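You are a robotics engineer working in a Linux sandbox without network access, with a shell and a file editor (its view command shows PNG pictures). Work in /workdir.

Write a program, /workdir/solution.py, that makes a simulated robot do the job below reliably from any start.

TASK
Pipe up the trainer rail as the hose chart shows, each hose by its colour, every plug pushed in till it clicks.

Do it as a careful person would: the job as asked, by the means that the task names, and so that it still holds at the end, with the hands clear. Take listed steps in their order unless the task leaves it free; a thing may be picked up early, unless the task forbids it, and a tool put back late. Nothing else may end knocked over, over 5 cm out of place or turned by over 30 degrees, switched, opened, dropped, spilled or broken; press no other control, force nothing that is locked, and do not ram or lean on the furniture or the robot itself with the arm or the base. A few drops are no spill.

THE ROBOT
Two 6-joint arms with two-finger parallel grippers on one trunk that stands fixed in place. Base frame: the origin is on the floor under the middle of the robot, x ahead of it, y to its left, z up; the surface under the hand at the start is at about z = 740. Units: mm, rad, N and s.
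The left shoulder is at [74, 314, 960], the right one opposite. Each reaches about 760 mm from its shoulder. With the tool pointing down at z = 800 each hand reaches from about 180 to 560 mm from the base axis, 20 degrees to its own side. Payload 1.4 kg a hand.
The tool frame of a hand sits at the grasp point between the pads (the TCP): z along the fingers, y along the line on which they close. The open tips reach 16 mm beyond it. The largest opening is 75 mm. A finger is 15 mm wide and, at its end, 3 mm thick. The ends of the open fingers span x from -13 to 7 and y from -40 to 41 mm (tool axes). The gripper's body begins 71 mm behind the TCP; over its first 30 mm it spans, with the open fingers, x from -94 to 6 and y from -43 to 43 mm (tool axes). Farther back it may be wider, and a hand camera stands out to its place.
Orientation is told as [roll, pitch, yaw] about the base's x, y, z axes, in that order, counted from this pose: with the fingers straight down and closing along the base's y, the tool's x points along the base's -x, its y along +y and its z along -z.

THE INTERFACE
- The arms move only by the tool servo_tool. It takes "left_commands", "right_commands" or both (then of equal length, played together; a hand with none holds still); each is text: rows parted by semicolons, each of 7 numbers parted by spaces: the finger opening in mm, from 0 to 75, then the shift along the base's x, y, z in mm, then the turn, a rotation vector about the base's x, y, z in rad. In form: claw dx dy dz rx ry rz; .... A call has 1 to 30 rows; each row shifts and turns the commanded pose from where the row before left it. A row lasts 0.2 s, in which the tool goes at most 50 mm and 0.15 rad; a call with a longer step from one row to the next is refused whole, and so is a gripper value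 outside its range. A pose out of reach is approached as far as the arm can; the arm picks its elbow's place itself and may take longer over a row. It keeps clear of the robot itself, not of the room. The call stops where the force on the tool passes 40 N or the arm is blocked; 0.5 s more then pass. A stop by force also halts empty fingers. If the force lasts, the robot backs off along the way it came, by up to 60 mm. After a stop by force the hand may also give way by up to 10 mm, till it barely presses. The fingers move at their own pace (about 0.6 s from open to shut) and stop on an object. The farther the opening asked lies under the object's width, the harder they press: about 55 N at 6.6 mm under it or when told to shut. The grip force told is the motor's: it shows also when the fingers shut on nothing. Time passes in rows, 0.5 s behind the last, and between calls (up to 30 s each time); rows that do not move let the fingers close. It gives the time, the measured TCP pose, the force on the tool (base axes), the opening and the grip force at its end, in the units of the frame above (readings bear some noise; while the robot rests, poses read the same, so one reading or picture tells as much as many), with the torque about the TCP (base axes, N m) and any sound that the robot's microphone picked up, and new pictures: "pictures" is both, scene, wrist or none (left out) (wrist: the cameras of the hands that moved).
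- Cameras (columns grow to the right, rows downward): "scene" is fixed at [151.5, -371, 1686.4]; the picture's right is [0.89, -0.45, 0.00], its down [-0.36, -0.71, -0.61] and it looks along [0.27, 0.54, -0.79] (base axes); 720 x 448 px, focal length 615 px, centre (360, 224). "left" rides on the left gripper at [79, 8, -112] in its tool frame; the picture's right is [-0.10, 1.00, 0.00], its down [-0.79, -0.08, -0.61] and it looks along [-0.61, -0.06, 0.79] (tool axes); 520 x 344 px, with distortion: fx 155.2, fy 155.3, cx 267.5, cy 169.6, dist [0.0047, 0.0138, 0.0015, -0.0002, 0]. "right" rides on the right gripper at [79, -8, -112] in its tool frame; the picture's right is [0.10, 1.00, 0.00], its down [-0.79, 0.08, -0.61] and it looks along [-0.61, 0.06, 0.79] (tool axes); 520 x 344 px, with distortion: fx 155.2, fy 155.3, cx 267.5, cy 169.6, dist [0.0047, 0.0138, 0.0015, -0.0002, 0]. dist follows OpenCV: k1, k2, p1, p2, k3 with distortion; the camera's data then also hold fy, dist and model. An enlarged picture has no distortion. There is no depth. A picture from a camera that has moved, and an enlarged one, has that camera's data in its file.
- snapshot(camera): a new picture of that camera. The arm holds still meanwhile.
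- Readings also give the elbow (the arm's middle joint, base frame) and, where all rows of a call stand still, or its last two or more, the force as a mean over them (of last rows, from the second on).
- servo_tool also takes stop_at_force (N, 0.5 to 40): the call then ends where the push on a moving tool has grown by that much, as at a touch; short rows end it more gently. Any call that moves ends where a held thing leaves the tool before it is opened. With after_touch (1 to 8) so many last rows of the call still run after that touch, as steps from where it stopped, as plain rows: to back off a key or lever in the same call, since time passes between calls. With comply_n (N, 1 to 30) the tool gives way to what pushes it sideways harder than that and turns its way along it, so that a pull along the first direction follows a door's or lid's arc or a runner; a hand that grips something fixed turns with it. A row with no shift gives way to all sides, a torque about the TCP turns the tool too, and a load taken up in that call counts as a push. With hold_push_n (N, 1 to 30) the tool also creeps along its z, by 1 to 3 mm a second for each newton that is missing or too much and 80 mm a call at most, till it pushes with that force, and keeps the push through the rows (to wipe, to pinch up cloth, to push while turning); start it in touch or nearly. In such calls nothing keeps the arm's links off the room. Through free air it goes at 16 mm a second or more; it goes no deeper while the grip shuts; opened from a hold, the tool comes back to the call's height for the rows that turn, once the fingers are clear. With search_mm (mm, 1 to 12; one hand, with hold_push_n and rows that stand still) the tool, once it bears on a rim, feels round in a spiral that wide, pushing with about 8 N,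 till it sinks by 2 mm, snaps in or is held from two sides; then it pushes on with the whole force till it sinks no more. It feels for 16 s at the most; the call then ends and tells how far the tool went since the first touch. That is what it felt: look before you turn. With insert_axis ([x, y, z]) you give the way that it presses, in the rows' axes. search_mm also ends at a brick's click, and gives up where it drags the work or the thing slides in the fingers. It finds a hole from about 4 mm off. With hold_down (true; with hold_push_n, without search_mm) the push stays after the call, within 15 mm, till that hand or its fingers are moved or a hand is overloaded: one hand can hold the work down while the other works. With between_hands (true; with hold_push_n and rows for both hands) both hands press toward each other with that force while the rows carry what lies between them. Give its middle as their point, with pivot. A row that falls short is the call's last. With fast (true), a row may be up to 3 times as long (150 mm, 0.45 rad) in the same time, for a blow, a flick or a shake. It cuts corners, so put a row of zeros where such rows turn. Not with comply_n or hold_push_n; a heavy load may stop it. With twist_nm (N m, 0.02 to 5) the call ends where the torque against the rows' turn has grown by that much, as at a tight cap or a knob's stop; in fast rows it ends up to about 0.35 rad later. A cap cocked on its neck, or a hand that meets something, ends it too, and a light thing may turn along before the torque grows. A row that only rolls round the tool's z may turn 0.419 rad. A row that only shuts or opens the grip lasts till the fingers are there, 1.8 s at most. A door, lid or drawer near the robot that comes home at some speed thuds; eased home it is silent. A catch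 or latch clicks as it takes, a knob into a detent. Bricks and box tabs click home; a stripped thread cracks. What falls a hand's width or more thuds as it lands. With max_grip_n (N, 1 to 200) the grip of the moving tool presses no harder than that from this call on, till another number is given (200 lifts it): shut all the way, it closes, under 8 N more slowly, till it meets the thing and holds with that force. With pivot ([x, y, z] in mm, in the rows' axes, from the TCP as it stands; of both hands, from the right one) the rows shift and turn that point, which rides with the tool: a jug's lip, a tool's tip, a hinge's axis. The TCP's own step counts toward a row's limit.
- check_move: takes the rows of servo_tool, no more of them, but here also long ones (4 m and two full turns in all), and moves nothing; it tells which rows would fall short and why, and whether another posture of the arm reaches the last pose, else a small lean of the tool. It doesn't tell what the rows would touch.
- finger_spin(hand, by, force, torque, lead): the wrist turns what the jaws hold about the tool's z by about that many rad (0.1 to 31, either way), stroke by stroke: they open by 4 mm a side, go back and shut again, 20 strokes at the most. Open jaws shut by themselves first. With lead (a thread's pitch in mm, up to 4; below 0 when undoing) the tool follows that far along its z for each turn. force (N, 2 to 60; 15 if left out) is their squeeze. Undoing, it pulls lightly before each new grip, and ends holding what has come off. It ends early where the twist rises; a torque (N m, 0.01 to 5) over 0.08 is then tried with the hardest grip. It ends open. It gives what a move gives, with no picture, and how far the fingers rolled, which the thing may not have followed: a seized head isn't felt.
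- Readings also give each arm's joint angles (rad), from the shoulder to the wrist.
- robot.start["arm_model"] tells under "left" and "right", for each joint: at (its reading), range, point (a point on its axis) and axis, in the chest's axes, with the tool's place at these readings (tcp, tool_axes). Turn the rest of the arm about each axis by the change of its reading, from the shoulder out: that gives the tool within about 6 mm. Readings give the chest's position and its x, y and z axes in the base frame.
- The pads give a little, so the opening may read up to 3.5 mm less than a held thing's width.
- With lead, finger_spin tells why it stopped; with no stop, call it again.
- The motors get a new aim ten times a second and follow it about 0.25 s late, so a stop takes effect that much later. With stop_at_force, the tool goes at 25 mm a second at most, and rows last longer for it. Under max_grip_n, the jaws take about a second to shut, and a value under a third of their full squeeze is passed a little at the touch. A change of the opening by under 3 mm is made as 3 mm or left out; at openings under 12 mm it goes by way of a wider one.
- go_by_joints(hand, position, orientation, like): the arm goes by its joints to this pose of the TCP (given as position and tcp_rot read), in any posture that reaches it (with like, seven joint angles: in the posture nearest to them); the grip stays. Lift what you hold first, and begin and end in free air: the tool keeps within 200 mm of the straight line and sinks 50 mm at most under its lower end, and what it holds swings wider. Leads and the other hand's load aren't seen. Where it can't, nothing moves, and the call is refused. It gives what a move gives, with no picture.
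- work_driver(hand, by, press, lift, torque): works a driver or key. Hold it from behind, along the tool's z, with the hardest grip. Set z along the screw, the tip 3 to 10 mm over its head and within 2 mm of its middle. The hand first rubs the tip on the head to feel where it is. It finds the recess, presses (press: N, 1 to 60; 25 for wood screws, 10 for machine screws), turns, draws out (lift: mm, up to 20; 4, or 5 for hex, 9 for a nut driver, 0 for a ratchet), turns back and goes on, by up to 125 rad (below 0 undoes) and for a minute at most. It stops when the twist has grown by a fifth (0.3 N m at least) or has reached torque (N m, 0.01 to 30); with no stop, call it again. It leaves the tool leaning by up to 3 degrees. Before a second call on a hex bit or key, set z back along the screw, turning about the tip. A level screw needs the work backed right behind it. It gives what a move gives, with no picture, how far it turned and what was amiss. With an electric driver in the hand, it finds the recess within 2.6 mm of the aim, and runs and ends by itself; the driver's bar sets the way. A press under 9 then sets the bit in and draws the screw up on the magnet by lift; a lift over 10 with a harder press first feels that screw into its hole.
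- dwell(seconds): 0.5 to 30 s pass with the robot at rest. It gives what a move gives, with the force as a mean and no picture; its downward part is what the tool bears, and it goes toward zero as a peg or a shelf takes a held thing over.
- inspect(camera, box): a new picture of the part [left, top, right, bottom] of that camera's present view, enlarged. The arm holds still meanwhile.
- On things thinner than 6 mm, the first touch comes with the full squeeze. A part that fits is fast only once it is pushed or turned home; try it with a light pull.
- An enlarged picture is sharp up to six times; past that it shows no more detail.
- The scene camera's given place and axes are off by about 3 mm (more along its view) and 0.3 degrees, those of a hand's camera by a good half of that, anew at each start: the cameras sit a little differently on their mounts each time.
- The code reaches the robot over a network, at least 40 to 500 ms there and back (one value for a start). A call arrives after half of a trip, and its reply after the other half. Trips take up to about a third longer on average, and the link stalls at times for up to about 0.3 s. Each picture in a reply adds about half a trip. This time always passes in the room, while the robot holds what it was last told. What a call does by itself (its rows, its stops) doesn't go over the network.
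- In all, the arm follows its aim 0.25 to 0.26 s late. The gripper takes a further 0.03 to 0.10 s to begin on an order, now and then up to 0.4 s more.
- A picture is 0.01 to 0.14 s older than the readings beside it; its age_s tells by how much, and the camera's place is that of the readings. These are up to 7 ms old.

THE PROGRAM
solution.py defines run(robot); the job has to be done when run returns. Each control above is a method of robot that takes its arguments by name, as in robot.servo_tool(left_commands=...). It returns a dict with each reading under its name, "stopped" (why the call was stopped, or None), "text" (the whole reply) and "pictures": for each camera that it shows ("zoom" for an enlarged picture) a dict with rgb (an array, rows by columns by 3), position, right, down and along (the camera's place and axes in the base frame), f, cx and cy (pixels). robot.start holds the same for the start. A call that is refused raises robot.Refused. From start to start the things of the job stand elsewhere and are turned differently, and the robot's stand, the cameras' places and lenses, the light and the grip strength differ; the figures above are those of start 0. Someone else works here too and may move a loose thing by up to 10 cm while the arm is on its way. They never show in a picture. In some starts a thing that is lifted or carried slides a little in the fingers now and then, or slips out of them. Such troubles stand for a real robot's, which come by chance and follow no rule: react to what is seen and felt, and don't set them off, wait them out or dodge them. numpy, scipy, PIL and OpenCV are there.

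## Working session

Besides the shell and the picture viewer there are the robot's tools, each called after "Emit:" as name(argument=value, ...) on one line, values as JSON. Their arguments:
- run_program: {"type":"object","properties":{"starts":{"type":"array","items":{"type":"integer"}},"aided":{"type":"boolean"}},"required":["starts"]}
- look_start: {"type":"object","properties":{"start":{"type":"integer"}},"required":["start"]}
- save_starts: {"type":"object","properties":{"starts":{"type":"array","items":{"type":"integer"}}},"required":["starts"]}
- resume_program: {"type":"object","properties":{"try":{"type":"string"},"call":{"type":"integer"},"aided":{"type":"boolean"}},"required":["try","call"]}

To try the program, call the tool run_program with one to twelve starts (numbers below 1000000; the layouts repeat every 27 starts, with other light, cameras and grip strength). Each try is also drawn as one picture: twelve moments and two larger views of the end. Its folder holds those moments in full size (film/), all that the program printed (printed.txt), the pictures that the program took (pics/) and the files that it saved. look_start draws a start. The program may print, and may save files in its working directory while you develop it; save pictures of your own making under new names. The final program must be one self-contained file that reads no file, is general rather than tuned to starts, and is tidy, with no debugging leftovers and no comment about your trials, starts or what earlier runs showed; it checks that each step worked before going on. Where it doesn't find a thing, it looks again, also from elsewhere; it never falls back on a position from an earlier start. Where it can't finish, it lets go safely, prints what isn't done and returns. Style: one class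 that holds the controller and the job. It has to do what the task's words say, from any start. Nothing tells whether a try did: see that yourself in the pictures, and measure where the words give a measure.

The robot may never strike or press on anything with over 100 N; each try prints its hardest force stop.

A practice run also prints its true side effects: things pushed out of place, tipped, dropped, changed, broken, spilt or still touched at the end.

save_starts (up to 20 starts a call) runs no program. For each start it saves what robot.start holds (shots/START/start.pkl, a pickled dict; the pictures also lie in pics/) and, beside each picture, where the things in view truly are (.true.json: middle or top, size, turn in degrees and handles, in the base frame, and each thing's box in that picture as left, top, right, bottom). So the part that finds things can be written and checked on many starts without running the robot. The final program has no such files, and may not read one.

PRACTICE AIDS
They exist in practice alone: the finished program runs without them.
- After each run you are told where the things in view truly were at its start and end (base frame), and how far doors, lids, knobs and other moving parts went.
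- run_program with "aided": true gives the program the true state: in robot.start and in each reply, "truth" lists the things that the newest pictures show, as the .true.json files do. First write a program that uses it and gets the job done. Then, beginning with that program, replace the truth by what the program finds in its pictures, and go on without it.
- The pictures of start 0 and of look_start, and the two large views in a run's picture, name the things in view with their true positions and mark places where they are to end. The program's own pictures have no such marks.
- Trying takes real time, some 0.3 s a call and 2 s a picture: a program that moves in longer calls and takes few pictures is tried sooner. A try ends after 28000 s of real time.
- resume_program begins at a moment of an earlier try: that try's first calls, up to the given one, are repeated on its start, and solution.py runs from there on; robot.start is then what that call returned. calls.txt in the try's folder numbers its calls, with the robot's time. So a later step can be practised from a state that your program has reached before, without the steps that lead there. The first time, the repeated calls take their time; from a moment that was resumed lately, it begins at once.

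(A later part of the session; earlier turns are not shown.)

Emit:
run_program(starts=[4,0,3,15,17,11])

```text
start 4: the program ran to its end; ended at 1094 s after 1221 calls; force stops 0; side effects: none; picture: runs/022_start4/film.png
truly, at the start (base frame, mm): red hose middle [364.0, 77.0, 744.0]; red hose plug middle [440.0, 159.0, 748.0], turned -74.0 degrees; red hose plug middle [472.0, 47.0, 748.0], turned -74.0 degrees; blue hose middle [348.0, 461.0, 744.0]; blue hose plug middle [458.0, 476.0, 748.0], turned -113.0 degrees; blue hose plug middle [412.0, 370.0, 748.0], turned -113.0 degrees; yellow hose middle [325.0, 254.0, 744.0]; yellow hose plug middle [420.0, 312.0, 748.0], turned -90.0 degrees; yellow hose plug middle [420.0, 196.0, 748.0], turned -90.0 degrees; green hose middle [419.0, -154.0, 744.0]; green hose plug middle [497.0, -74.0, 748.0], turned -76.0 degrees; green hose plug middle [526.0, -187.0, 748.0], turned -75.0 degrees; black hose middle [371.0, -103.0, 746.0]; black hose plug middle [447.0, -21.0, 748.0], turned -73.0 degrees; black hose plug middle [478.0, -132.0, 748.0], turned -74.0 degrees
truly, at the end (base frame, mm): red hose middle [290.0, 283.0, 738.0]; red hose plug middle [414.0, 358.0, 748.0], turned -76.0 degrees; red hose plug middle [321.0, 156.0, 751.0], turned -135.0 degrees; blue hose middle [271.0, 213.0, 732.0]; blue hose plug middle [349.0, 189.0, 749.0], turned 77.0 degrees; blue hose plug middle [269.0, 183.0, 636.0], turned -70.0 degrees; yellow hose middle [351.0, 171.0, 745.0]; yellow hose plug middle [471.0, 143.0, 748.0], turned -115.0 degrees; yellow hose plug middle [396.0, 121.0, 748.0], turned -93.0 degrees; green hose middle [447.0, 1.0, 768.0]; green hose plug middle [531.0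, 100.0, 782.0], turned -90.0 degrees; green hose plug middle [531.0, -100.0, 782.0], turned -90.0 degrees; black hose middle [275.0, -120.0, 655.0]; black hose plug middle [380.0, -120.0, 748.0], turned -179.0 degrees; black hose plug middle [280.0, -118.0, 488.0], turned -177.0 degrees
Not done: the red hose is not in supply OUT.
Not done: the red hose is not in valve P.
Not done: the blue hose is not in valve A.
Not done: the yellow hose is not in valve B.
Not done: the blue hose is not in throttle 1 IN.
Not done: the yellow hose is not in throttle 2 IN.
Not done: the black hose is not in throttle 2 OUT.
Not done: the black hose is not in cylinder FRONT.
[1221 1094s] filled 2 setbacks 21 shifts 1 sounds snapsnap cpu 68

start 0: the program ran to its end; ended at 775 s after 642 calls; force stops 1, the hardest at 40 N; side effects: none; picture: runs/022_start0/film.png
truly, at the start (base frame, mm): red hose middle [414.0, 102.0, 744.0]; red hose plug middle [504.0, 168.0, 748.0], turned -85.0 degrees; red hose plug middle [514.0, 52.0, 748.0], turned -85.0 degrees; blue hose middle [387.0, 297.0, 744.0]; blue hose plug middle [468.0, 363.0, 748.0], turned -85.0 degrees; blue hose plug middle [496.0, 250.0, 748.0], turned -88.0 degrees; yellow hose middle [392.0, 285.0, 746.0]; yellow hose plug middle [495.0, 321.0, 748.0], turned -103.0 degrees; yellow hose plug middle [475.0, 207.0, 748.0], turned -103.0 degrees; green hose middle [283.0, -120.0, 742.0]; green hose plug middle [389.0, -85.0, 748.0], turned -103.0 degrees; green hose plug middle [362.0, -198.0, 748.0], turned -103.0 degrees; black hose middle [326.0, 7.0, 744.0]; black hose plug middle [415.0, 74.0, 748.0], turned -84.0 degrees; black hose plug middle [428.0, -41.0, 748.0], turned -85.0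 degrees
truly, at the end (base frame, mm): red hose middle [436.0, 381.0, 766.0]; red hose plug middle [531.0, 430.0, 782.0], turned -90.0 degrees; red hose plug middle [530.0, 330.0, 782.0], turned -89.0 degrees; blue hose middle [437.0, 215.0, 772.0]; blue hose plug middle [531.0, 280.0, 782.0], turned -90.0 degrees; blue hose plug middle [531.0, 150.0, 782.0], turned -90.0 degrees; yellow hose middle [447.0, 136.0, 775.0]; yellow hose plug middle [531.0, 30.0, 782.0], turned -90.0 degrees; yellow hose plug middle [531.0, 230.0, 782.0], turned 90.0 degrees; green hose middle [447.0, -5.0, 771.0]; green hose plug middle [531.0, 100.0, 782.0], turned -89.0 degrees; green hose plug middle [531.0, -100.0, 782.0], turned -90.0 degrees; black hose middle [453.0, -144.0, 764.0]; black hose plug middle [425.0, -182.0, 752.0], turned 121.0 degrees; black hose plug middle [531.0, -220.0, 782.0], turned -88.0 degrees
Not done: the black hose is not in throttle 2 OUT.
[642 775s] filled 9 setbacks 11 shifts 4 sounds snapsnapsnapsnapsnapsnapsnapsnapsnap cpu 39

start 3: the program ran to its end; ended at 664 s after 465 calls; force stops 0; side effects: none; picture: runs/022_start3/film.png
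truly, at the start (base frame, mm): red hose middle [359.0, -70.0, 744.0]; red hose plug middle [436.0, 2.0, 748.0], turned -81.0 degrees; red hose plug middle [455.0, -112.0, 748.0], turned -81.0 degrees; blue hose middle [326.0, 421.0, 744.0]; blue hose plug middle [434.0, 447.0, 748.0], turned -108.0 degrees; blue hose plug middle [399.0, 337.0, 748.0], turned -108.0 degrees; yellow hose middle [360.0, 99.0, 744.0]; yellow hose plug middle [428.0, 172.0, 748.0], turned -66.0 degrees; yellow hose plug middle [475.0, 66.0, 748.0], turned -66.0 degrees; green hose middle [301.0, -271.0, 744.0]; green hose plug middle [412.0, -269.0, 748.0], turned -121.0 degrees; green hose plug middle [353.0, -369.0, 748.0], turned -121.0 degrees; black hose middle [224.0, 23.0, 739.0]; black hose plug middle [331.0, 54.0, 748.0], turned -105.0 degrees; black hose plug middle [300.0, -58.0, 748.0], turned -105.0 degrees
truly, at the end (base frame, mm): red hose middle [394.0, 326.0, 765.0]; red hose plug middle [481.0, 379.0, 782.0], turned -89.0 degrees; red hose plug middle [481.0, 280.0, 781.0], turned -90.0 degrees; blue hose middle [387.0, 165.0, 767.0]; blue hose plug middle [479.0, 230.0, 782.0], turned -90.0 degrees; blue hose plug middle [481.0, 100.0, 782.0], turned -90.0 degrees; yellow hose middle [399.0, 89.0, 766.0]; yellow hose plug middle [481.0, 180.0, 782.0], turned -90.0 degrees; yellow hose plug middle [481.0, -20.0, 782.0], turned -91.0 degrees; green hose middle [397.0, -50.0, 769.0]; green hose plug middle [481.0, 50.0, 782.0], turned -90.0 degrees; green hose plug middle [481.0, -150.0, 782.0], turned -90.0 degrees; black hose middle [396.0, -169.0, 771.0]; black hose plug middle [481.0, -70.0, 782.0], turned -90.0 degrees; black hose plug middle [481.0, -270.0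, 782.0], turned -90.0 degrees
[465 664s] filled 10 setbacks 4 shifts 1 sounds snapsnapsnapsnapsnapsnapsnapsnapsnapsnap cpu 24

start 15: the program ran to its end; ended at 1128 s after 924 calls; force stops 1, the hardest at 40 N; side effects: none; picture: runs/022_start15/film.png
truly, at the start (base frame, mm): red hose middle [346.0, -48.0, 744.0]; red hose plug middle [450.0, -9.0, 748.0], turned -99.0 degrees; red hose plug middle [431.0, -120.0, 748.0], turned -102.0 degrees; blue hose middle [366.0, 312.0, 744.0]; blue hose plug middle [459.0, 374.0, 748.0], turned -88.0 degrees; blue hose plug middle [463.0, 258.0, 748.0], turned -88.0 degrees; yellow hose middle [294.0, 108.0, 741.0]; yellow hose plug middle [416.0, 154.0, 748.0], turned -91.0 degrees; yellow hose plug middle [349.0, 11.0, 753.0], turned -115.0 degrees; green hose middle [388.0, -277.0, 746.0]; green hose plug middle [477.0, -208.0, 748.0], turned -82.0 degrees; green hose plug middle [488.0, -323.0, 748.0], turned -83.0 degrees; black hose middle [414.0, -218.0, 744.0]; black hose plug middle [512.0, -163.0, 748.0], turned -91.0 degrees; black hose plug middle [507.0, -279.0, 748.0], turned -92.0 degrees
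truly, at the end (base frame, mm): red hose middle [437.0, 229.0, 765.0]; red hose plug middle [531.0, 280.0, 782.0], turned -90.0 degrees; red hose plug middle [531.0, 180.0, 782.0], turned -90.0 degrees; blue hose middle [473.0, 33.0, 771.0]; blue hose plug middle [530.0, 130.0, 782.0], turned -90.0 degrees; blue hose plug middle [531.0, 0.0, 782.0], turned 89.0 degrees; yellow hose middle [403.0, -55.0, 765.0]; yellow hose plug middle [414.0, 82.0, 748.0], turned -42.0 degrees; yellow hose plug middle [531.0, -120.0, 782.0], turned 90.0 degrees; green hose middle [447.0, -148.0, 766.0]; green hose plug middle [531.0, -50.0, 782.0], turned -90.0 degrees; green hose plug middle [530.0, -250.0, 782.0], turned -90.0 degrees; black hose middle [340.0, -324.0, 744.0]; black hose plug middle [427.0, -285.0, 748.0], turned -93.0 degrees; black hose plug middle [428.0, -309.0, 748.0], turned -50.0 degrees
Not done: the yellow hose is not in valve B.
Not done: the black hose is not in throttle 2 OUT.
Not done: the black hose is not in cylinder FRONT.
[924 1128s] filled 7 setbacks 16 shifts 1 sounds snapsnapsnapsnapsnapsnapsnap cpu 50

start 17: the program ran to its end; ended at 995 s after 688 calls; force stops 0; side effects: none; picture: runs/022_start17/film.png
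truly, at the start (base frame, mm): red hose middle [427.0, -116.0, 762.0]; red hose plug middle [472.0, -72.0, 748.0], turned -73.0 degrees; red hose plug middle [506.0, -183.0, 748.0], turned -73.0 degrees; blue hose middle [414.0, 388.0, 744.0]; blue hose plug middle [524.0, 407.0, 748.0], turned -112.0 degrees; blue hose plug middle [481.0, 299.0, 748.0], turned -112.0 degrees; yellow hose middle [343.0, 184.0, 744.0]; yellow hose plug middle [454.0, 192.0, 748.0], turned -117.0 degrees; yellow hose plug middle [401.0, 89.0, 748.0], turned -117.0 degrees; green hose middle [373.0, -343.0, 744.0]; green hose plug middle [483.0, -324.0, 748.0], turned -112.0 degrees; green hose plug middle [440.0, -432.0, 748.0], turned -112.0 degrees; black hose middle [342.0, -10.0, 744.0]; black hose plug middle [453.0, 1.0, 748.0], turned -116.0 degrees; black hose plug middle [403.0, -104.0, 748.0], turned -116.0 degrees
truly, at the end (base frame, mm): red hose middle [439.0, 143.0, 774.0]; red hose plug middle [477.0, 81.0, 751.0], turned 79.0 degrees; red hose plug middle [530.0, 230.0, 782.0], turned 90.0 degrees; blue hose middle [439.0, 121.0, 768.0]; blue hose plug middle [531.0, 180.0, 782.0], turned -90.0 degrees; blue hose plug middle [531.0, 50.0, 782.0], turned -90.0 degrees; yellow hose middle [451.0, 33.0, 760.0]; yellow hose plug middle [531.0, 130.0, 782.0], turned -90.0 degrees; yellow hose plug middle [531.0, -70.0, 782.0], turned -90.0 degrees; green hose middle [447.0, -97.0, 767.0]; green hose plug middle [531.0, 0.0, 782.0], turned -90.0 degrees; green hose plug middle [531.0, -200.0, 782.0], turned -90.0 degrees; black hose middle [392.0, -278.0, 755.0]; black hose plug middle [393.0, -149.0, 748.0], turned -45.0 degrees; black hose plug middle [531.0,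 -320.0, 782.0], turned -90.0 degrees
Not done: the red hose is not in supply OUT.
Not done: the black hose is not in throttle 2 OUT.
[688 995s] filled 8 setbacks 14 shifts 2 sounds snapsnapsnapsnapsnapsnapsnapsnap cpu 42

start 11: the program ran to its end; ended at 880 s after 752 calls; force stops 0; side effects: none; picture: runs/022_start11/film.png
truly, at the start (base frame, mm): red hose middle [355.0, 62.0, 749.0]; red hose plug middle [459.0, 115.0, 748.0], turned -99.0 degrees; red hose plug middle [441.0, 1.0, 748.0], turned -99.0 degrees; blue hose middle [283.0, 164.0, 746.0]; blue hose plug middle [368.0, 236.0, 748.0], turned -81.0 degrees; blue hose plug middle [387.0, 121.0, 748.0], turned -82.0 degrees; yellow hose middle [328.0, 115.0, 744.0]; yellow hose plug middle [431.0, 159.0, 748.0], turned -98.0 degrees; yellow hose plug middle [414.0, 44.0, 748.0], turned -98.0 degrees; green hose middle [239.0, -395.0, 743.0]; green hose plug middle [336.0, -340.0, 748.0], turned -92.0 degrees; green hose plug middle [332.0, -456.0, 748.0], turned -92.0 degrees; black hose middle [350.0, -136.0, 744.0]; black hose plug middle [433.0, -62.0, 748.0], turned -80.0 degrees; black hose plug middle [454.0, -176.0, 748.0], turned -80.0 degrees
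truly, at the end (base frame, mm): red hose middle [392.0, 205.0, 772.0]; red hose plug middle [481.0, 280.0, 782.0], turned -90.0 degrees; red hose plug middle [481.0, 180.0, 782.0], turned -90.0 degrees; blue hose middle [392.0, 80.0, 766.0]; blue hose plug middle [410.0, 61.0, 775.0], turned -171.0 degrees; blue hose plug middle [481.0, 0.0, 782.0], turned -90.0 degrees; yellow hose middle [398.0, -20.0, 766.0]; yellow hose plug middle [481.0, 80.0, 782.0], turned -90.0 degrees; yellow hose plug middle [481.0, -120.0, 782.0], turned -90.0 degrees; green hose middle [422.0, -140.0, 770.0]; green hose plug middle [481.0, -50.0, 782.0], turned 90.0 degrees; green hose plug middle [479.0, -250.0, 782.0], turned -91.0 degrees; black hose middle [364.0, -250.0, 756.0]; black hose plug middle [481.0, -170.0, 782.0], turned -90.0 degrees; black hose plug middle [383.0, -400.0, 748.0], turned -146.0 degrees
Not done: the blue hose is not in valve A.
Not done: the black hose is not in cylinder FRONT.
[752 880s] filled 8 setbacks 14 shifts 2 sounds snapsnapsnapsnapsnapsnapsnapsnap cpu 42
```

```bash
cd /workdir; grep -vE "plugs|state" runs/022_start4/log.txt | cut -c1-190 | head -60; echo; grep -E "JOB|SETB|pick False|FAILED|depth|None" runs/022_start3/log.txt | cut -c1-150
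```

```text
[5 5s] right reg 145/181 d66.7
[8 6s] right reg 274/285 d0.9
[11 9s] right reg 177/177 d1.3
[14 11s] right reg 271/271 d0.5
[18 17s] left reg 188/236 d12.0
[21 18s] left reg 376/377 d2.7
[24 21s] left reg FAIL 36/44 d0.0
[27 23s] left reg 389/391 d0.9
[30 25s] left reg 478/479 d0.4
[45 44s] JOB red (-106 -273 5 a16) left P 0.5 along 0  -> 0 cost 8 cpu 0.1
[52 52s]   pick True reg 222/246 d0.6 gap 14.3 tool (-114 -274 19 a-164) pad [-0.5, -0.0, 2.1]
[57 58s]   watch [-17.9, -1.7, 3.4] share 0.96 reg 189/194 d2.4 pad [-1.1, 1.1, 2.0] P 0.50 trim [0.0, 0.0, 0.0]
[59 60s]   watch [-7.5, -0.5, 0.9] share 0.94 reg 62/63 d0.4 pad [-1.5, 1.4, 2.4] P 0.50 trim [0.0, 0.0, 0.0]
[61 61s]   watch [-7.5, -0.5, 1.0] share 0.96 reg 60/61 d0.1 pad [-1.4, 1.4, 2.4] P 0.50 trim [0.0, 0.0, 0.0]
[63 62s]   watch [-7.5, -0.6, 1.0] share 0.94 reg 63/64 d0.1 pad [-1.4, 1.5, 2.4] P 0.50 trim [0.0, 0.0, 0.0]
[65 63s]   watch [-7.4, -0.6, 1.0] share 0.94 reg 63/64 d0.1 pad [-1.4, 1.5, 2.4] P 0.50 trim [0.0, 0.0, 0.0]
[67 64s]   watch [-7.3, -0.6, 1.0] share 0.96 reg 60/61 d0.1 pad [-1.5, 1.5, 2.4] P 0.50 trim [0.0, 0.0, 0.0]
[69 65s]   watch [-7.0, -1.1, 0.9] share 0.96 reg 66/67 d0.6 pad [-1.6, 1.0, 2.5] P 0.50 trim [0.0, 0.0, 0.0]
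[71 66s]   watch [-7.3, -1.1, 1.0] share 0.92 reg 60/61 d0.1 pad [-1.2, 0.9, 2.4] P 0.50 trim [0.0, 0.0, 0.0]
[73 67s]   watch [-7.0, -1.1, 0.6] share 0.92 reg 64/64 d0.3 pad [-1.5, 0.9, 2.3] P 0.50 trim [0.0, 0.0, 0.0]
[75 68s]   watch [-6.9, -1.2, 0.6] share 0.96 reg 64/64 d0.0 pad [-1.5, 0.7, 2.5] P 0.50 trim [0.0, 0.0, 0.0]
[77 70s]   watch [-6.9, -1.2, 0.6] share 0.96 reg 62/62 d0.1 pad [-1.5, 0.7, 2.5] P 0.50 trim [0.0, 0.0, 0.0]
[79 71s]   watch [-7.1, -1.2, 0.6] share 0.96 reg 61/62 d0.1 pad [-1.3, 0.6, 2.4] P 0.50 trim [0.0, 0.0, 0.0]
[81 72s]   watch [-7.2, -1.3, 0.5] share 0.92 reg 60/61 d0.0 pad [-1.2, 0.6, 2.3] P 0.51 trim [0.0, 0.0, 0.0]
[83 73s]   watch [-7.3, -1.2, 0.5] share 0.94 reg 59/60 d0.1 pad [-1.1, 0.6, 2.3] P 0.51 trim [0.0, 0.0, 0.0]
[85 74s]   watch [-7.3, -1.4, 0.6] share 0.94 reg 62/63 d0.1 pad [-1.1, 0.6, 2.3] P 0.51 trim [0.0, 0.0, 0.0]
[87 75s]   watch [-7.2, -1.2, 0.5] share 0.92 reg 56/57 d0.6 pad [-1.2, 0.9, 2.4] P 0.51 trim [0.0, 0.0, 0.0]
[89 76s]   watch [-7.2, -1.1, 0.4] share 0.92 reg 55/56 d0.1 pad [-1.2, 1.0, 2.4] P 0.51 trim [0.0, 0.0, 0.0]
[91 77s]   watch [-7.2, -1.3, 0.4] share 0.94 reg 59/59 d0.1 pad [-1.3, 1.0, 2.5] P 0.51 trim [0.0, 0.0, 0.0]
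[93 78s]   watch [-7.3, -1.2, 0.4] share 0.94 reg 59/59 d0.0 pad [-1.3, 1.0, 2.4] P 0.50 trim [0.0, 0.0, 0.0]
[99 86s]   SETBACK
[107 94s] JOB black (-99 -453 5 a16) right P 0.5 along 0  -> 7 cost 9 cpu 0.1
[113 104s]   pick True reg 240/249 d0.7 gap 14.1 tool (-106 -454 18 a-164) pad [0.8, -0.0, 1.3]
[118 108s]   watch [-15.1, 1.9, 0.3] share 0.69 reg 245/254 d1.0 pad [-3.6, -1.3, 3.3] P 0.46 trim [0.0, 0.0, 0.0]
[120 110s]   watch [-3.7, -0.7, -0.3] share 0.60 reg 101/101 d0.4 pad [-6.9, -1.0, 5.8] P 0.40 trim [0.0, 0.0, 0.0]
[126 119s]   SETBACK
[132 124s] JOB green (-49 -506 5 a16) right P 0.62 along 0  -> 5 cost 10 cpu 0.1
[138 131s]   pick True reg 199/223 d0.8 gap 14.1 tool (-56 -507 16 a-165) pad [0.3, -0.0, 0.9]
[143 136s]   watch [-18.5, 0.3, 0.0] share 0.75 reg 302/324 d1.3 pad [-0.4, -0.4, 1.1] P 0.63 trim [0.0, 0.0, 0.0]
[145 137s]   watch [-6.6, -0.2, 0.5] share 0.76 reg 103/108 d0.4 pad [-1.0, -0.6, 0.8] P 0.63 trim [0.0, 0.0, 0.0]
[147 138s]   watch [-7.4, -0.3, 0.2] share 0.75 reg 102/107 d0.4 pad [-0.0, -0.5, 0.3] P 0.63 trim [0.0, 0.0, 0.0]
[149 139s]   watch [-7.1, -1.0, -1.4] share 0.75 reg 102/110 d0.4 pad [-0.1, -0.5, 0.3] P 0.63 trim [0.0, 0.0, 0.0]
[151 141s]   watch [-7.1, -0.9, -3.9] share 0.79 reg 105/112 d0.4 pad [-1.4, -0.0, 1.2] P 0.63 trim [0.0, 0.0, 0.0]
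[153 142s]   watch [-6.2, -0.8, -4.3] share 0.78 reg 104/109 d0.3 pad [-2.0, -0.6, 1.3] P 0.62 trim [0.0, 0.0, 0.0]
[155 143s]   watch [-8.4, -0.7, -5.1] share 0.76 reg 108/114 d1.1 pad [-1.4, -0.7, 0.8] P 0.62 trim [0.0, 0.0, 0.0]
[157 144s]   watch [-7.2, -1.2, -5.4] share 0.78 reg 102/111 d0.2 pad [-1.8, -0.5, 1.3] P 0.62 trim [0.0, 0.0, 0.0]
[159 145s]   watch [-8.0, -1.9, -5.7] share 0.72 reg 103/108 d0.1 pad [-1.4, -0.7, 0.9] P 0.62 trim [0.0, 0.0, 0.0]
[161 146s]   watch [-7.6, -0.9, -4.6] share 0.76 reg 102/110 d0.2 pad [-1.3, -0.5, 1.0] P 0.62 trim [0.0, 0.0, 0.0]
[163 148s]   watch [-7.6, -0.9, -4.6] share 0.76 reg 102/109 d0.2 pad [-1.3, -0.4, 0.8] P 0.63 trim [0.0, 0.0, 0.0]
[165 149s]   watch [-8.5, -0.9, -4.3] share 0.78 reg 102/110 d0.0 pad [-0.3, -0.4, 0.5] P 0.63 trim [0.0, 0.0, 0.0]
[167 150s]   watch [-7.3, -1.2, -4.0] share 0.78 reg 108/114 d0.2 pad [-0.8, -0.5, 0.9] P 0.63 trim [0.0, 0.0, 0.0]
[169 151s]   watch [-6.6, -1.3, -4.1] share 0.76 reg 108/113 d0.2 pad [-1.4, -0.6, 1.1] P 0.62 trim [0.0, 0.0, 0.0]
[171 152s]   watch [-7.5, -2.2, -4.9] share 0.75 reg 101/109 d0.1 pad [-1.3, -0.5, 1.1] P 0.63 trim [0.0, 0.0, 0.0]
[173 153s]   watch [-5.1, -2.2, -5.4] share 0.75 reg 100/108 d0.1 pad [-3.7, -0.5, 2.0] P 0.62 trim [0.0, 0.0, 0.0]
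[175 156s]   watch [0.1, 0.5, 5.3] share 0.70 reg 107/110 d0.7 pad [0.3, 0.2, 0.4] P 0.63 trim [0.0, 1.5, 3.8]
[177 159s]   watch [2.9, 4.7, -1.5] share 0.77 reg 101/108 d1.4 pad [-2.0, 0.1, 2.7] P 0.62 trim [0.0, 1.2, 0.1]
[179 162s]   watch [-0.5, -1.3, 5.1] share 0.71 reg 107/111 d1.0 pad [2.2, -0.1, 0.2] P 0.64 trim [0.0, -2.1, 1.2]
[185 172s]   SETBACK
[192 182s] JOB green (-88 -528 6 a8) right P 0.5 along 0  -> 8 cost 9 cpu 0.1
[198 191s]   pick True reg 187/201 d0.5 gap 14.3 tool (-95 -529 17 a-172) pad [0.1, -0.0, -0.2]

[42 55s] JOB yellow (-68 -210 7 a23) left P 0.5 along 0  -> 3 cost 8 cpu 0.2
[68 92s]   depth 3 15.1 share 1.00 reg 305/323 d0.7
[74 100s] JOB red (-60 -379 6 a10) left P 0.5 along 0  -> 0 cost 10 cpu 0.2
[95 129s]   depth 0 14.7 share 0.94 reg 157/158 d0.3
[106 146s] JOB yellow (-21 -314 7 a-9) left P 0.5 along -4  -> 6 cost 1 cpu 0.1
[128 179s]   depth 6 15.5 share 0.98 reg 306/317 d0.9
[134 187s] JOB red (-166 -218 5 a-94) left P 0.5 along 0  -> 1 cost 0 cpu 0.1
[154 216s]   depth 1 15.5 share 0.98 reg 225/234 d0.4
[160 224s] JOB green (-83 -646 6 a-31) right P 0.5 along 0  -> 5 cost 8 cpu 0.1
[214 285s]   SETBACK
[222 296s] JOB blue (-97 -41 6 a-19) left P 0.5 along 0  -> 4 cost 14 cpu 0.1
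[243 327s]   depth 4 14.9 share 0.97 reg 275/284 d0.9
[251 340s] JOB green (-154 -427 6 a-6) left P 0.5 along 0  -> 5 cost 14 cpu 0.1
[272 368s]   depth 5 15.1 share 0.95 reg 226/234 d0.9
[279 380s] JOB green (-158 -523 6 a-49) right P 0.5 along 0  -> 8 cost 0 cpu 0.0
[305 420s]   depth 8 14.9 share 0.93 reg 199/204 d0.7
[311 428s] JOB black (-197 -436 7 a-16) right P 0.38 along 0  -> 9 cost 11 cpu 0.0
[316 434s]   pick False reg 109/118 d1.0 gap 27.1 tool (-203 -434 53 a165) pad None
[318 438s]   SETBACK
[326 448s] JOB black (-167 -324 7 a-15) left P 0.5 along 0  -> 7 cost 15 cpu 0.0
[348 482s]   depth 7 15.3 share 0.72 reg 166/172 d0.9
[357 498s] JOB black (-135 -556 6 a-40) right P 0.5 along 0  -> 9 cost 8 cpu 0.0
[377 526s]   SETBACK
[383 533s] JOB black (-135 -651 6 a-62) right P 0.5 along 0  -> 9 cost 16 cpu 0.0
[410 576s]   depth 9 15.3 share 0.81 reg 63/63 d0.5
[416 585s] JOB blue (-50 -72 6 a33) left P 0.62 along -24  -> (-180 -272 8 a0) cost 42 cpu 0.2
[425 601s]   carry FAILED gap 3.9
[427 604s]   carry FAILED gap 3.9
[429 607s]   SETBACK
[435 614s] JOB blue (-103 -166 6 a29) left P 0.5 along 0  -> 2 cost 7 cpu 0.0
[464 660s]   depth 2 13.8 share 0.63 reg 196/204 d0.5
[465 664s]   servo depth lag [9.0, 0.0, 5.0] F [-1.2, -0.7, -1.3] ['stops so far: 7']
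```

```bash
cd /workdir; cat > dev/sb.py <<'E'
"""sb.py RUNPREFIX... : print the jobs that ended in a setback, compressed"""
import sys,glob,re
N=int(sys.argv[1])
for pre in sys.argv[2:]:
  for f in sorted(glob.glob('/workdir/runs/%s*/log.txt'%pre)):
    print('==',f.split('/')[-2]); blocks=re.split(r'(?m)^(?=.*JOB)',open(f).read())
    for b in blocks:
        if 'SETBACK' not in b and 'NO JOB' not in b: continue
        L=[re.sub(r' \d+s\] *',']',l) for l in b.split('\n') if l and not re.search('plugs|state|SETBACK|filled',l)]
        if sum('watch [-7' in l or 'watch [-6' in l or 'watch [-8' in l for l in L)>6: print(L[0][:70],'LOOPBUG'); continue
        if len(L)>N: L=L[:N//2+1]+['...']+L[-N//2+1:]
        print('\n  '.join(re.sub(r', ',' ',l)[:200] for l in L))
E
python3 dev/sb.py 6 022_start0 022_start3 022_start11 | cut -c1-170
```

```text
== 022_start0
[93]JOB black (-118 -460 6 a-41) right P 0.5 along 0  -> 9 cost 9 cpu 0.1
  [100]pick True reg 107/109 d2.8 gap 14.2 tool (-125 -457 19 a139) pad [-0.9 -0.0 2.0]
  [105]watch [-18.8 -2.2 0.5] share 0.54 reg 131/136 d1.9 pad [-2.7 -0.2 1.3] P 0.49 trim [0.0 0.0 0.0]
  [107]watch [-12.5 -1.4 10.2] share 0.52 reg FAIL 17/17 d0.0 pad [1.6 0.4 0.4] P 0.24 trim [0.0 0.0 0.0]
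  ...
  [113]servo carry lag [2.0 0.0 11.0] F [0.3 0.4 5.2] []
  [114]servo carry lag [1.0 0.0 12.0] F [-1.4 -0.8 -0.4] []
[190]JOB black (-89 -458 7 a-37) right P 0.5 along -4  -> 7 cost 18 cpu 0.3
  [196]pick True reg 104/104 d1.0 gap 14.4 tool (-97 -453 18 a143) pad [-3.5 -0.0 1.3]
  [201]watch None share 0.37 reg 177/184 d0.5 pad [-3.5 -0.0 1.3] P 0.49 trim [0.0 0.0 0.0]
[341]JOB blue (-78 -78 7 a45) left P 0.5 along 0  -> 2 cost 28 cpu 0.3
  [342]servo pick lag [10.0 -2.0 6.0] F [0.1 0.2 0.1] ['stops so far: 2 the hardest at 40 N']
  [344]servo pick lag [8.0 -3.0 0.0] F [0.9 -0.8 0.0] ['stops so far: 2 the hardest at 40 N']
  [346]pick False reg 111/117 d0.6 gap 26.6 tool (-81 -84 59 a-135) pad None
  ...
  [349]servo survey lag [8.0 -3.0 4.0] F [-1.8 -0.5 -0.3] ['stops so far: 2 the hardest at 40 N']
  [353]servo survey lag [9.0 -1.0 2.0] F [-0.7 1.1 0.3] ['stops so far: 2 the hardest at 40 N']
[354]JOB black (-85 -498 8 a-22) left P 0.5 along 0  -> 7 cost 39 cpu 0.3
  [355]servo pick lag [10.0 -2.0 7.0] F [-0.6 1.8 0.5] ['stops so far: 2 the hardest at 40 N']
  [360]servo pick lag [12.0 -4.0 10.0] F [-1.6 1.7 1.7] ['stops so far: 2 the hardest at 40 N']
  [361]servo pick lag [12.0 -4.0 10.0] F [-0.7 -0.1 1.3] ['stops so far: 2 the hardest at 40 N']
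  ...
  [371]servo carry lag [10.0 -0.0 5.0] F [-0.4 1.5 0.7] ['stops so far: 2 the hardest at 40 N']
  [373]servo survey lag [9.0 -3.0 0.0] F [0.9 -2.2 0.6] ['stops so far: 2 the hardest at 40 N']
[379]JOB black (-118 -578 6 a-42) right P 0.5 along 0  -> 9 cost 16 cpu 0.3
  [385]pick True reg 48/48 d0.7 gap 14.7 tool (-124 -576 19 a137) pad [0.4 0.2 1.1]
  [390]watch [-15.2 -0.5 2.0] share 0.58 reg 102/106 d0.6 pad [-3.9 0.0 1.8] P 0.47 trim [0.0 0.0 0.0]
  [392]watch [-2.6 -0.0 2.5] share 0.50 reg FAIL 16/16 d0.0 pad [-7.8 0.1 4.7] P 0.41 trim [0.0 0.0 0.0]
[404]JOB black (-87 -576 5 a-15) right P 0.5 along 0  -> 9 cost 24 cpu 0.3
  [410]pick True reg 69/74 d0.2 gap 14.4 tool (-95 -577 18 a164) pad [0.7 0.0 1.1]
  [415]watch [-18.4 -1.3 2.4] share 0.67 reg 100/107 d0.4 pad [-0.3 0.3 1.2] P 0.50 trim [0.0 0.0 0.0]
  [417]watch [-1.8 0.8 2.4] share 0.60 reg FAIL 14/14 d0.0 pad [-5.5 -0.2 4.8] P 0.41 trim [0.0 0.0 0.0]
[429]JOB black (-130 -616 5 a-49) right P 0.5 along 0  -> 9 cost 32 cpu 0.5
  [435]pick True reg FAIL 13/14 d0.0 gap 15.1 tool (-135 -615 19 a129) pad [0.6 0.0 1.8]
  [440]watch [-18.4 -0.7 3.0] share 0.57 reg 108/114 d0.4 pad [0.8 0.1 0.7] P 0.50 trim [0.0 0.0 0.0]
  [442]watch [-2.3 -0.6 2.1] share 0.50 reg FAIL 12/12 d0.0 pad [-2.8 -0.1 2.4] P 0.46 trim [0.0 0.0 0.0]
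  ...
  [446]watch [3.6 0.3 -4.2] share 0.49 reg FAIL 9/9 d0.0 pad [-2.7 -0.2 2.1] P 0.48 trim [0.0 -0.1 -3.8]
  [448]watch [9.8 0.2 2.7] share 0.52 reg FAIL 8/8 d0.0 pad [-6.7 -0.2 5.6] P 0.39 trim [0.0 -0.3 -0.9]
[477]JOB black (-89 -576 6 a-15) right P 0.62 along -4  -> 7 cost 32 cpu 0.4
  [483]pick True reg 78/82 d0.5 gap 14.8 tool (-99 -576 18 a164) pad [-2.8 -0.0 2.1]
  [488]watch None share 0.43 reg 143/156 d0.7 pad [-2.8 -0.0 2.1] P 0.62 trim [0.0 0.0 0.0]
[517]JOB black (-84 -583 6 a-13) left P 0.72 along 0  -> 7 cost 55 cpu 0.3
  [519]servo pick lag [8.0 -3.0 7.0] F [0.7 -0.5 0.7] ['stops so far: 2 the hardest at 40 N']
  [524]servo pick lag [8.0 -3.0 6.0] F [-1.2 2.6 0.5] ['stops so far: 2 the hardest at 40 N']
  [525]servo pick lag [8.0 -3.0 6.0] F [-0.2 1.2 0.3] ['stops so far: 2 the hardest at 40 N']
  ...
  [534]servo carry lag [9.0 -2.0 5.0] F [-0.8 -0.5 -0.3] ['stops so far: 2 the hardest at 40 N']
  [535]servo carry lag [9.0 -3.0 -1.0] F [1.7 -2.4 -0.6] ['stops so far: 2 the hardest at 40 N']
[621]JOB black (-109 -607 8 a-140) right P 0.62 along 13 back -> (-155 -447 8 a-80) cost 78 cpu 0.2
  [623]servo pick lag [7.0 -2.0 6.0] F [0.2 -0.7 1.3] ['stops so far: 4 the hardest at 40 N']
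  [626]pick False reg 72/72 d0.6 gap 27.0 tool (-122 -621 58 a-139) pad None
[634]JOB black (-108 -608 7 a-141) right P 0.38 along -4 back -> (-155 -448 8 a-80) cost 93 cpu 0.2
  [639]pick False reg 62/62 d1.4 gap 27.0 tool (-108 -609 62 a-140) pad None
== 022_start3
[160]JOB green (-83 -646 6 a-31) right P 0.5 along 0  -> 5 cost 8 cpu  LOOPBUG
[311]JOB black (-197 -436 7 a-16) right P 0.38 along 0  -> 9 cost 11 cpu 0.0
  [316]servo pick lag [0.0 0.0 0.0] F [0.2 -0.7 2.3] ["right hand out of reach approached as far as the arm can: row 1 (row 1: the arm would meet the robot's body; short 
  [316]pick False reg 109/118 d1.0 gap 27.1 tool (-203 -434 53 a165) pad None
[357]JOB black (-135 -556 6 a-40) right P 0.5 along 0  -> 9 cost 8 cpu 0.0
  [362]pick True reg 74/77 d0.4 gap 14.4 tool (-141 -554 18 a141) pad [1.1 0.0 0.4]
  [367]watch [-14.9 -0.4 -1.7] share 0.68 reg 99/103 d0.6 pad [-2.1 0.1 1.5] P 0.48 trim [0.0 0.0 0.0]
  [369]watch [-4.4 -1.3 -1.0] share 0.60 reg FAIL 24/24 d0.0 pad [-3.3 0.2 2.1] P 0.47 trim [0.0 0.0 0.0]
  [371]watch [9.1 -1.2 -3.8] share 0.54 reg FAIL 13/14 d0.0 pad [-8.1 1.1 6.8] P 0.38 trim [0.0 0.9 0.7]
[416]JOB blue (-50 -72 6 a33) left P 0.62 along -24  -> (-180 -272 8 a0) cost 42 cpu 0.2
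  [418]servo pick lag [8.0 -1.0 7.0] F [-1.2 0.0 0.8] ['stops so far: 5']
  [422]servo pick lag [11.0 -1.0 9.0] F [-0.2 0.0 3.1] ['stops so far: 5']
  [423]servo pick lag [12.0 -0.0 10.0] F [-1.6 -0.6 3.9] ['stops so far: 5']
  ...
  [427]servo carry lag [0.0 0.0 0.0] F [-0.2 0.5 0.0] ["left hand out of reach approached as far as the arm can: row 1 (row 1: the arm would meet the robot's body; short 
  [427]carry FAILED gap 3.9
== 022_start11
[96]JOB black (-42 -457 6 a10) right P 0.5 along 0  -> 9 cost 8 cpu 0.1
  [103]pick True reg 198/213 d1.6 gap 14.0 tool (-49 -457 17 a-170) pad [0.8 -0.0 0.8]
  [108]watch [-18.1 -0.9 -1.1] share 0.54 reg 136/140 d1.9 pad [-0.6 -1.3 0.7] P 0.51 trim [0.0 0.0 0.0]
  [110]watch [2.2 0.6 -0.1] share 0.56 reg FAIL 16/16 d0.0 pad [-7.1 -1.7 5.2] P 0.41 trim [0.0 0.0 0.0]
[124]JOB black (-104 -457 7 a2) right P 0.5 along 0  -> 7 cost 8 cpu 0.1
  [129]pick True reg 231/250 d0.6 gap 14.0 tool (-107 -457 17 a-178) pad [3.4 -0.0 0.8]
  [134]watch [-15.2 0.9 -0.6] share 0.62 reg 240/252 d0.6 pad [1.9 -1.5 1.1] P 0.50 trim [0.0 0.0 0.0]
  [136]watch [-3.3 -0.5 -0.3] share 0.52 reg 94/94 d0.4 pad [-0.1 -1.2 2.0] P 0.50 trim [0.0 0.0 0.0]
  [138]watch [8.7 -0.9 -2.5] share 0.49 reg 90/91 d0.6 pad [-5.7 -2.1 6.2] P 0.37 trim [0.0 0.4 0.2]
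[208]JOB black (-137 -570 7 a-36) right P 0.5 along 0  -> 7 cost 16 cpu 0.1
  [214]servo pick lag [4.0 -2.0 9.0] F [-0.5 0.7 4.6] ['stops so far: 1']
  [215]servo pick lag [4.0 -2.0 9.0] F [-2.1 -0.1 3.8] ['stops so far: 1']
  [215]pick True reg 91/95 d0.7 gap 14.0 tool (-142 -567 18 a144) pad [0.9 -0.0 1.1]
  ...
  [222]watch [3.0 -1.6 6.1] share 0.56 reg 81/81 d0.1 pad [-8.0 -2.1 6.3] P 0.41 trim [0.0 0.0 0.0]
  [226]servo carry lag [5.0 -3.0 7.0] F [-0.1 0.0 0.9] ['stops so far: 1']
[234]JOB black (-124 -601 6 a-2) right P 0.5 along 0  -> 9 cost 16 cpu 0.1
  [235]servo pick lag [5.0 -4.0 7.0] F [-2.2 0.1 1.9] ['stops so far: 1']
  [240]servo pick lag [5.0 -3.0 8.0] F [-1.7 -0.8 3.3] ['stops so far: 1']
  [241]servo pick lag [5.0 -3.0 9.0] F [0.1 -0.4 0.5] ['stops so far: 1']
  ...
  [250]watch [11.2 -0.8 -0.5] share 0.56 reg FAIL 7/7 d0.0 pad [-8.0 -1.6 6.8] P 0.41 trim [0.0 1.9 -4.7]
  [254]servo carry lag [4.0 -2.0 8.0] F [0.7 -1.5 0.6] ['stops so far: 1']
[262]JOB black (-129 -489 6 a-16) right P 0.5 along 0  -> 7 cost 24 cpu 0.2
  [263]servo pick lag [4.0 -0.0 8.0] F [-0.5 1.0 1.0] ['stops so far: 1']
  [268]pick True reg 132/147 d0.5 gap 14.0 tool (-133 -489 18 a164) pad [2.6 -0.0 0.8]
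  [273]watch [-13.3 0.3 5.1] share 0.57 reg 191/197 d0.8 pad [0.6 -1.3 1.4] P 0.52 trim [0.0 0.0 0.0]
  [275]watch [2.2 -1.2 5.7] share 0.53 reg 81/81 d0.1 pad [-3.8 -1.2 3.3] P 0.50 trim [0.0 0.0 0.0]
  [277]watch [9.3 0.4 3.1] share 0.57 reg 70/70 d0.6 pad [-6.1 -1.3 5.8] P 0.42 trim [0.0 0.8 -4.0]
[413]JOB blue (-60 -255 6 a3) left P 0.5 along 0  -> 4 cost 18 cpu 0.1
  [421]pick True reg 138/155 d0.8 gap 14.4 tool (-70 -256 15 a-176) pad [-0.5 -0.1 -4.1]
  [426]watch [-17.2 5.0 3.7] share 0.57 reg 172/198 d0.8 pad [-0.9 -1.1 -4.4] P 0.63 trim [0.0 0.0 0.0]
  [428]watch [-7.4 3.3 3.6] share 0.50 reg 57/65 d0.5 pad [1.1 -1.6 -5.4] P 0.64 trim [0.0 0.0 0.0]
[469]JOB blue (-124 -83 6 a60) left P 0.5 along 0  -> 2 cost 19 cpu 0. LOOPBUG
[528]JOB black (-134 -549 6 a-6) right P 0.38 along -4  -> 7 cost 48 cpu 0.1
  [530]servo pick lag [5.0 -2.0 9.0] F [-0.8 -0.7 1.5] ['stops so far: 1']
  [534]servo pick lag [5.0 -1.0 8.0] F [-2.7 0.5 3.6] ['stops so far: 1']
  [535]servo pick lag [5.0 -1.0 8.0] F [1.2 0.7 -0.1] ['stops so far: 1']
  ...
  [547]servo watch lag [10.0 -2.0 3.0] F [2.6 1.9 -0.5] ['stops so far: 2']
  [550]servo carry lag [8.0 -1.0 5.0] F [0.8 0.2 0.7] ['stops so far: 2']
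[558]JOB black (-118 -588 6 a13) right P 0.38 along -4  -> 9 cost 40 cpu 0.2
  [559]servo pick lag [8.0 0.0 5.0] F [-3.2 -0.2 1.5] ['stops so far: 2']
  [563]servo pick lag [8.0 -0.0 5.0] F [-1.8 0.3 3.4] ['stops so far: 2']
  [564]servo pick lag [8.0 1.0 5.0] F [-0.8 0.6 2.2] ['stops so far: 2']
  [564]pick True reg 118/122 d0.6 gap 14.0 tool (-126 -590 18 a-167) pad [-1.5 -0.0 -0.0]
  [569]watch [-5.6 -0.5 2.9] share 0.54 reg 80/85 d0.9 pad [-7.6 -1.4 4.7] P 0.33 trim [0.0 0.0 0.0]
[581]JOB blue (-58 -223 9 a-96) left P 0.5 along 13  -> (-180 -143 8 a0) cost 48 cpu 0.4
  [587]pick False reg 105/119 d1.3 gap 26.9 tool (-59 -229 60 a84) pad None
[638]JOB black (-86 -605 6 a-38) right P 0.5 along 0  -> 9 cost 24 cpu 0.1
  [639]servo pick lag [9.0 -1.0 5.0] F [0.0 0.1 0.0] ['stops so far: 2']
  [643]servo pick lag [10.0 1.0 5.0] F [-0.3 0.0 0.3] ['stops so far: 2']
  [644]servo pick lag [9.0 0.0 5.0] F [-0.9 0.8 4.0] ['stops so far: 2']
  ...
  [651]watch None share 0.43 reg FAIL 9/9 d0.0 pad [-2.3 -1.0 3.1] P 0.51 trim [0.0 0.3 -2.7]
  [655]servo carry lag [8.0 -0.0 6.0] F [0.3 0.1 0.5] ['stops so far: 2']
[663]JOB black (-123 -646 7 a-59) right P 0.5 along 0  -> 9 cost 32 cpu 0.1
  [664]servo pick lag [9.0 1.0 4.0] F [-0.5 0.2 1.1] ['stops so far: 2']
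  [668]servo pick lag [8.0 -1.0 5.0] F [-0.1 -0.1 2.0] ['stops so far: 2']
  [669]pick True reg 40/40 d0.9 gap 14.0 tool (-125 -644 18 a125) pad [2.5 -0.0 0.9]
  ...
  [676]watch [13.0 2.4 -1.5] share 0.46 reg FAIL 9/10 d0.0 pad [-7.0 -1.2 6.5] P 0.42 trim [0.0 -0.3 -1.9]
  [680]servo carry lag [8.0 1.0 5.0] F [-1.1 0.7 1.4] ['stops so far: 2']
[688]JOB black (-109 -680 5 a-62) right P 0.5 along 0  -> 9 cost 40 cpu 0.1
  [689]servo pick lag [9.0 -0.0 6.0] F [-0.3 0.7 0.7] ['stops so far: 2']
  [693]servo pick lag [8.0 2.0 6.0] F [-2.2 0.5 2.7] ['stops so far: 2']
  [694]pick True reg 39/39 d1.2 gap 14.0 tool (-113 -676 17 a118) pad [0.5 0.0 0.8]
  ...
  [701]watch [7.4 2.3 4.1] share 0.53 reg FAIL 14/14 d0.0 pad [-7.1 -1.5 5.1] P 0.44 trim [0.0 0.0 0.0]
  [705]servo carry lag [8.0 0.0 5.0] F [0.3 0.3 1.4] ['stops so far: 2']
[730]JOB black (-67 -603 6 a-20) right P 0.62 along -4  -> 9 cost 64 cpu 0.1
  [731]servo pick lag [9.0 4.0 5.0] F [-0.3 -0.2 0.7] ['stops so far: 2']
  [735]servo pick lag [8.0 2.0 5.0] F [-1.3 1.0 2.2] ['stops so far: 2']
  [736]servo pick lag [10.0 2.0 6.0] F [-0.7 0.3 0.9] ['stops so far: 2']
  ...
  [745]watch [15.6 0.8 2.0] share 0.49 reg FAIL 12/12 d0.0 pad [-12.7 -2.8 10.8] P 0.41 trim [0.0 -1.4 -2.7]
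  [749]servo carry lag [9.0 3.0 4.0] F [0.9 0.1 0.3] ['stops so far: 2']
```

```bash
cd /workdir/dev; python3 vw.py 022_start11 calls 107 110 133 136 138 425 428 277 745
```

```text
(no output)
```

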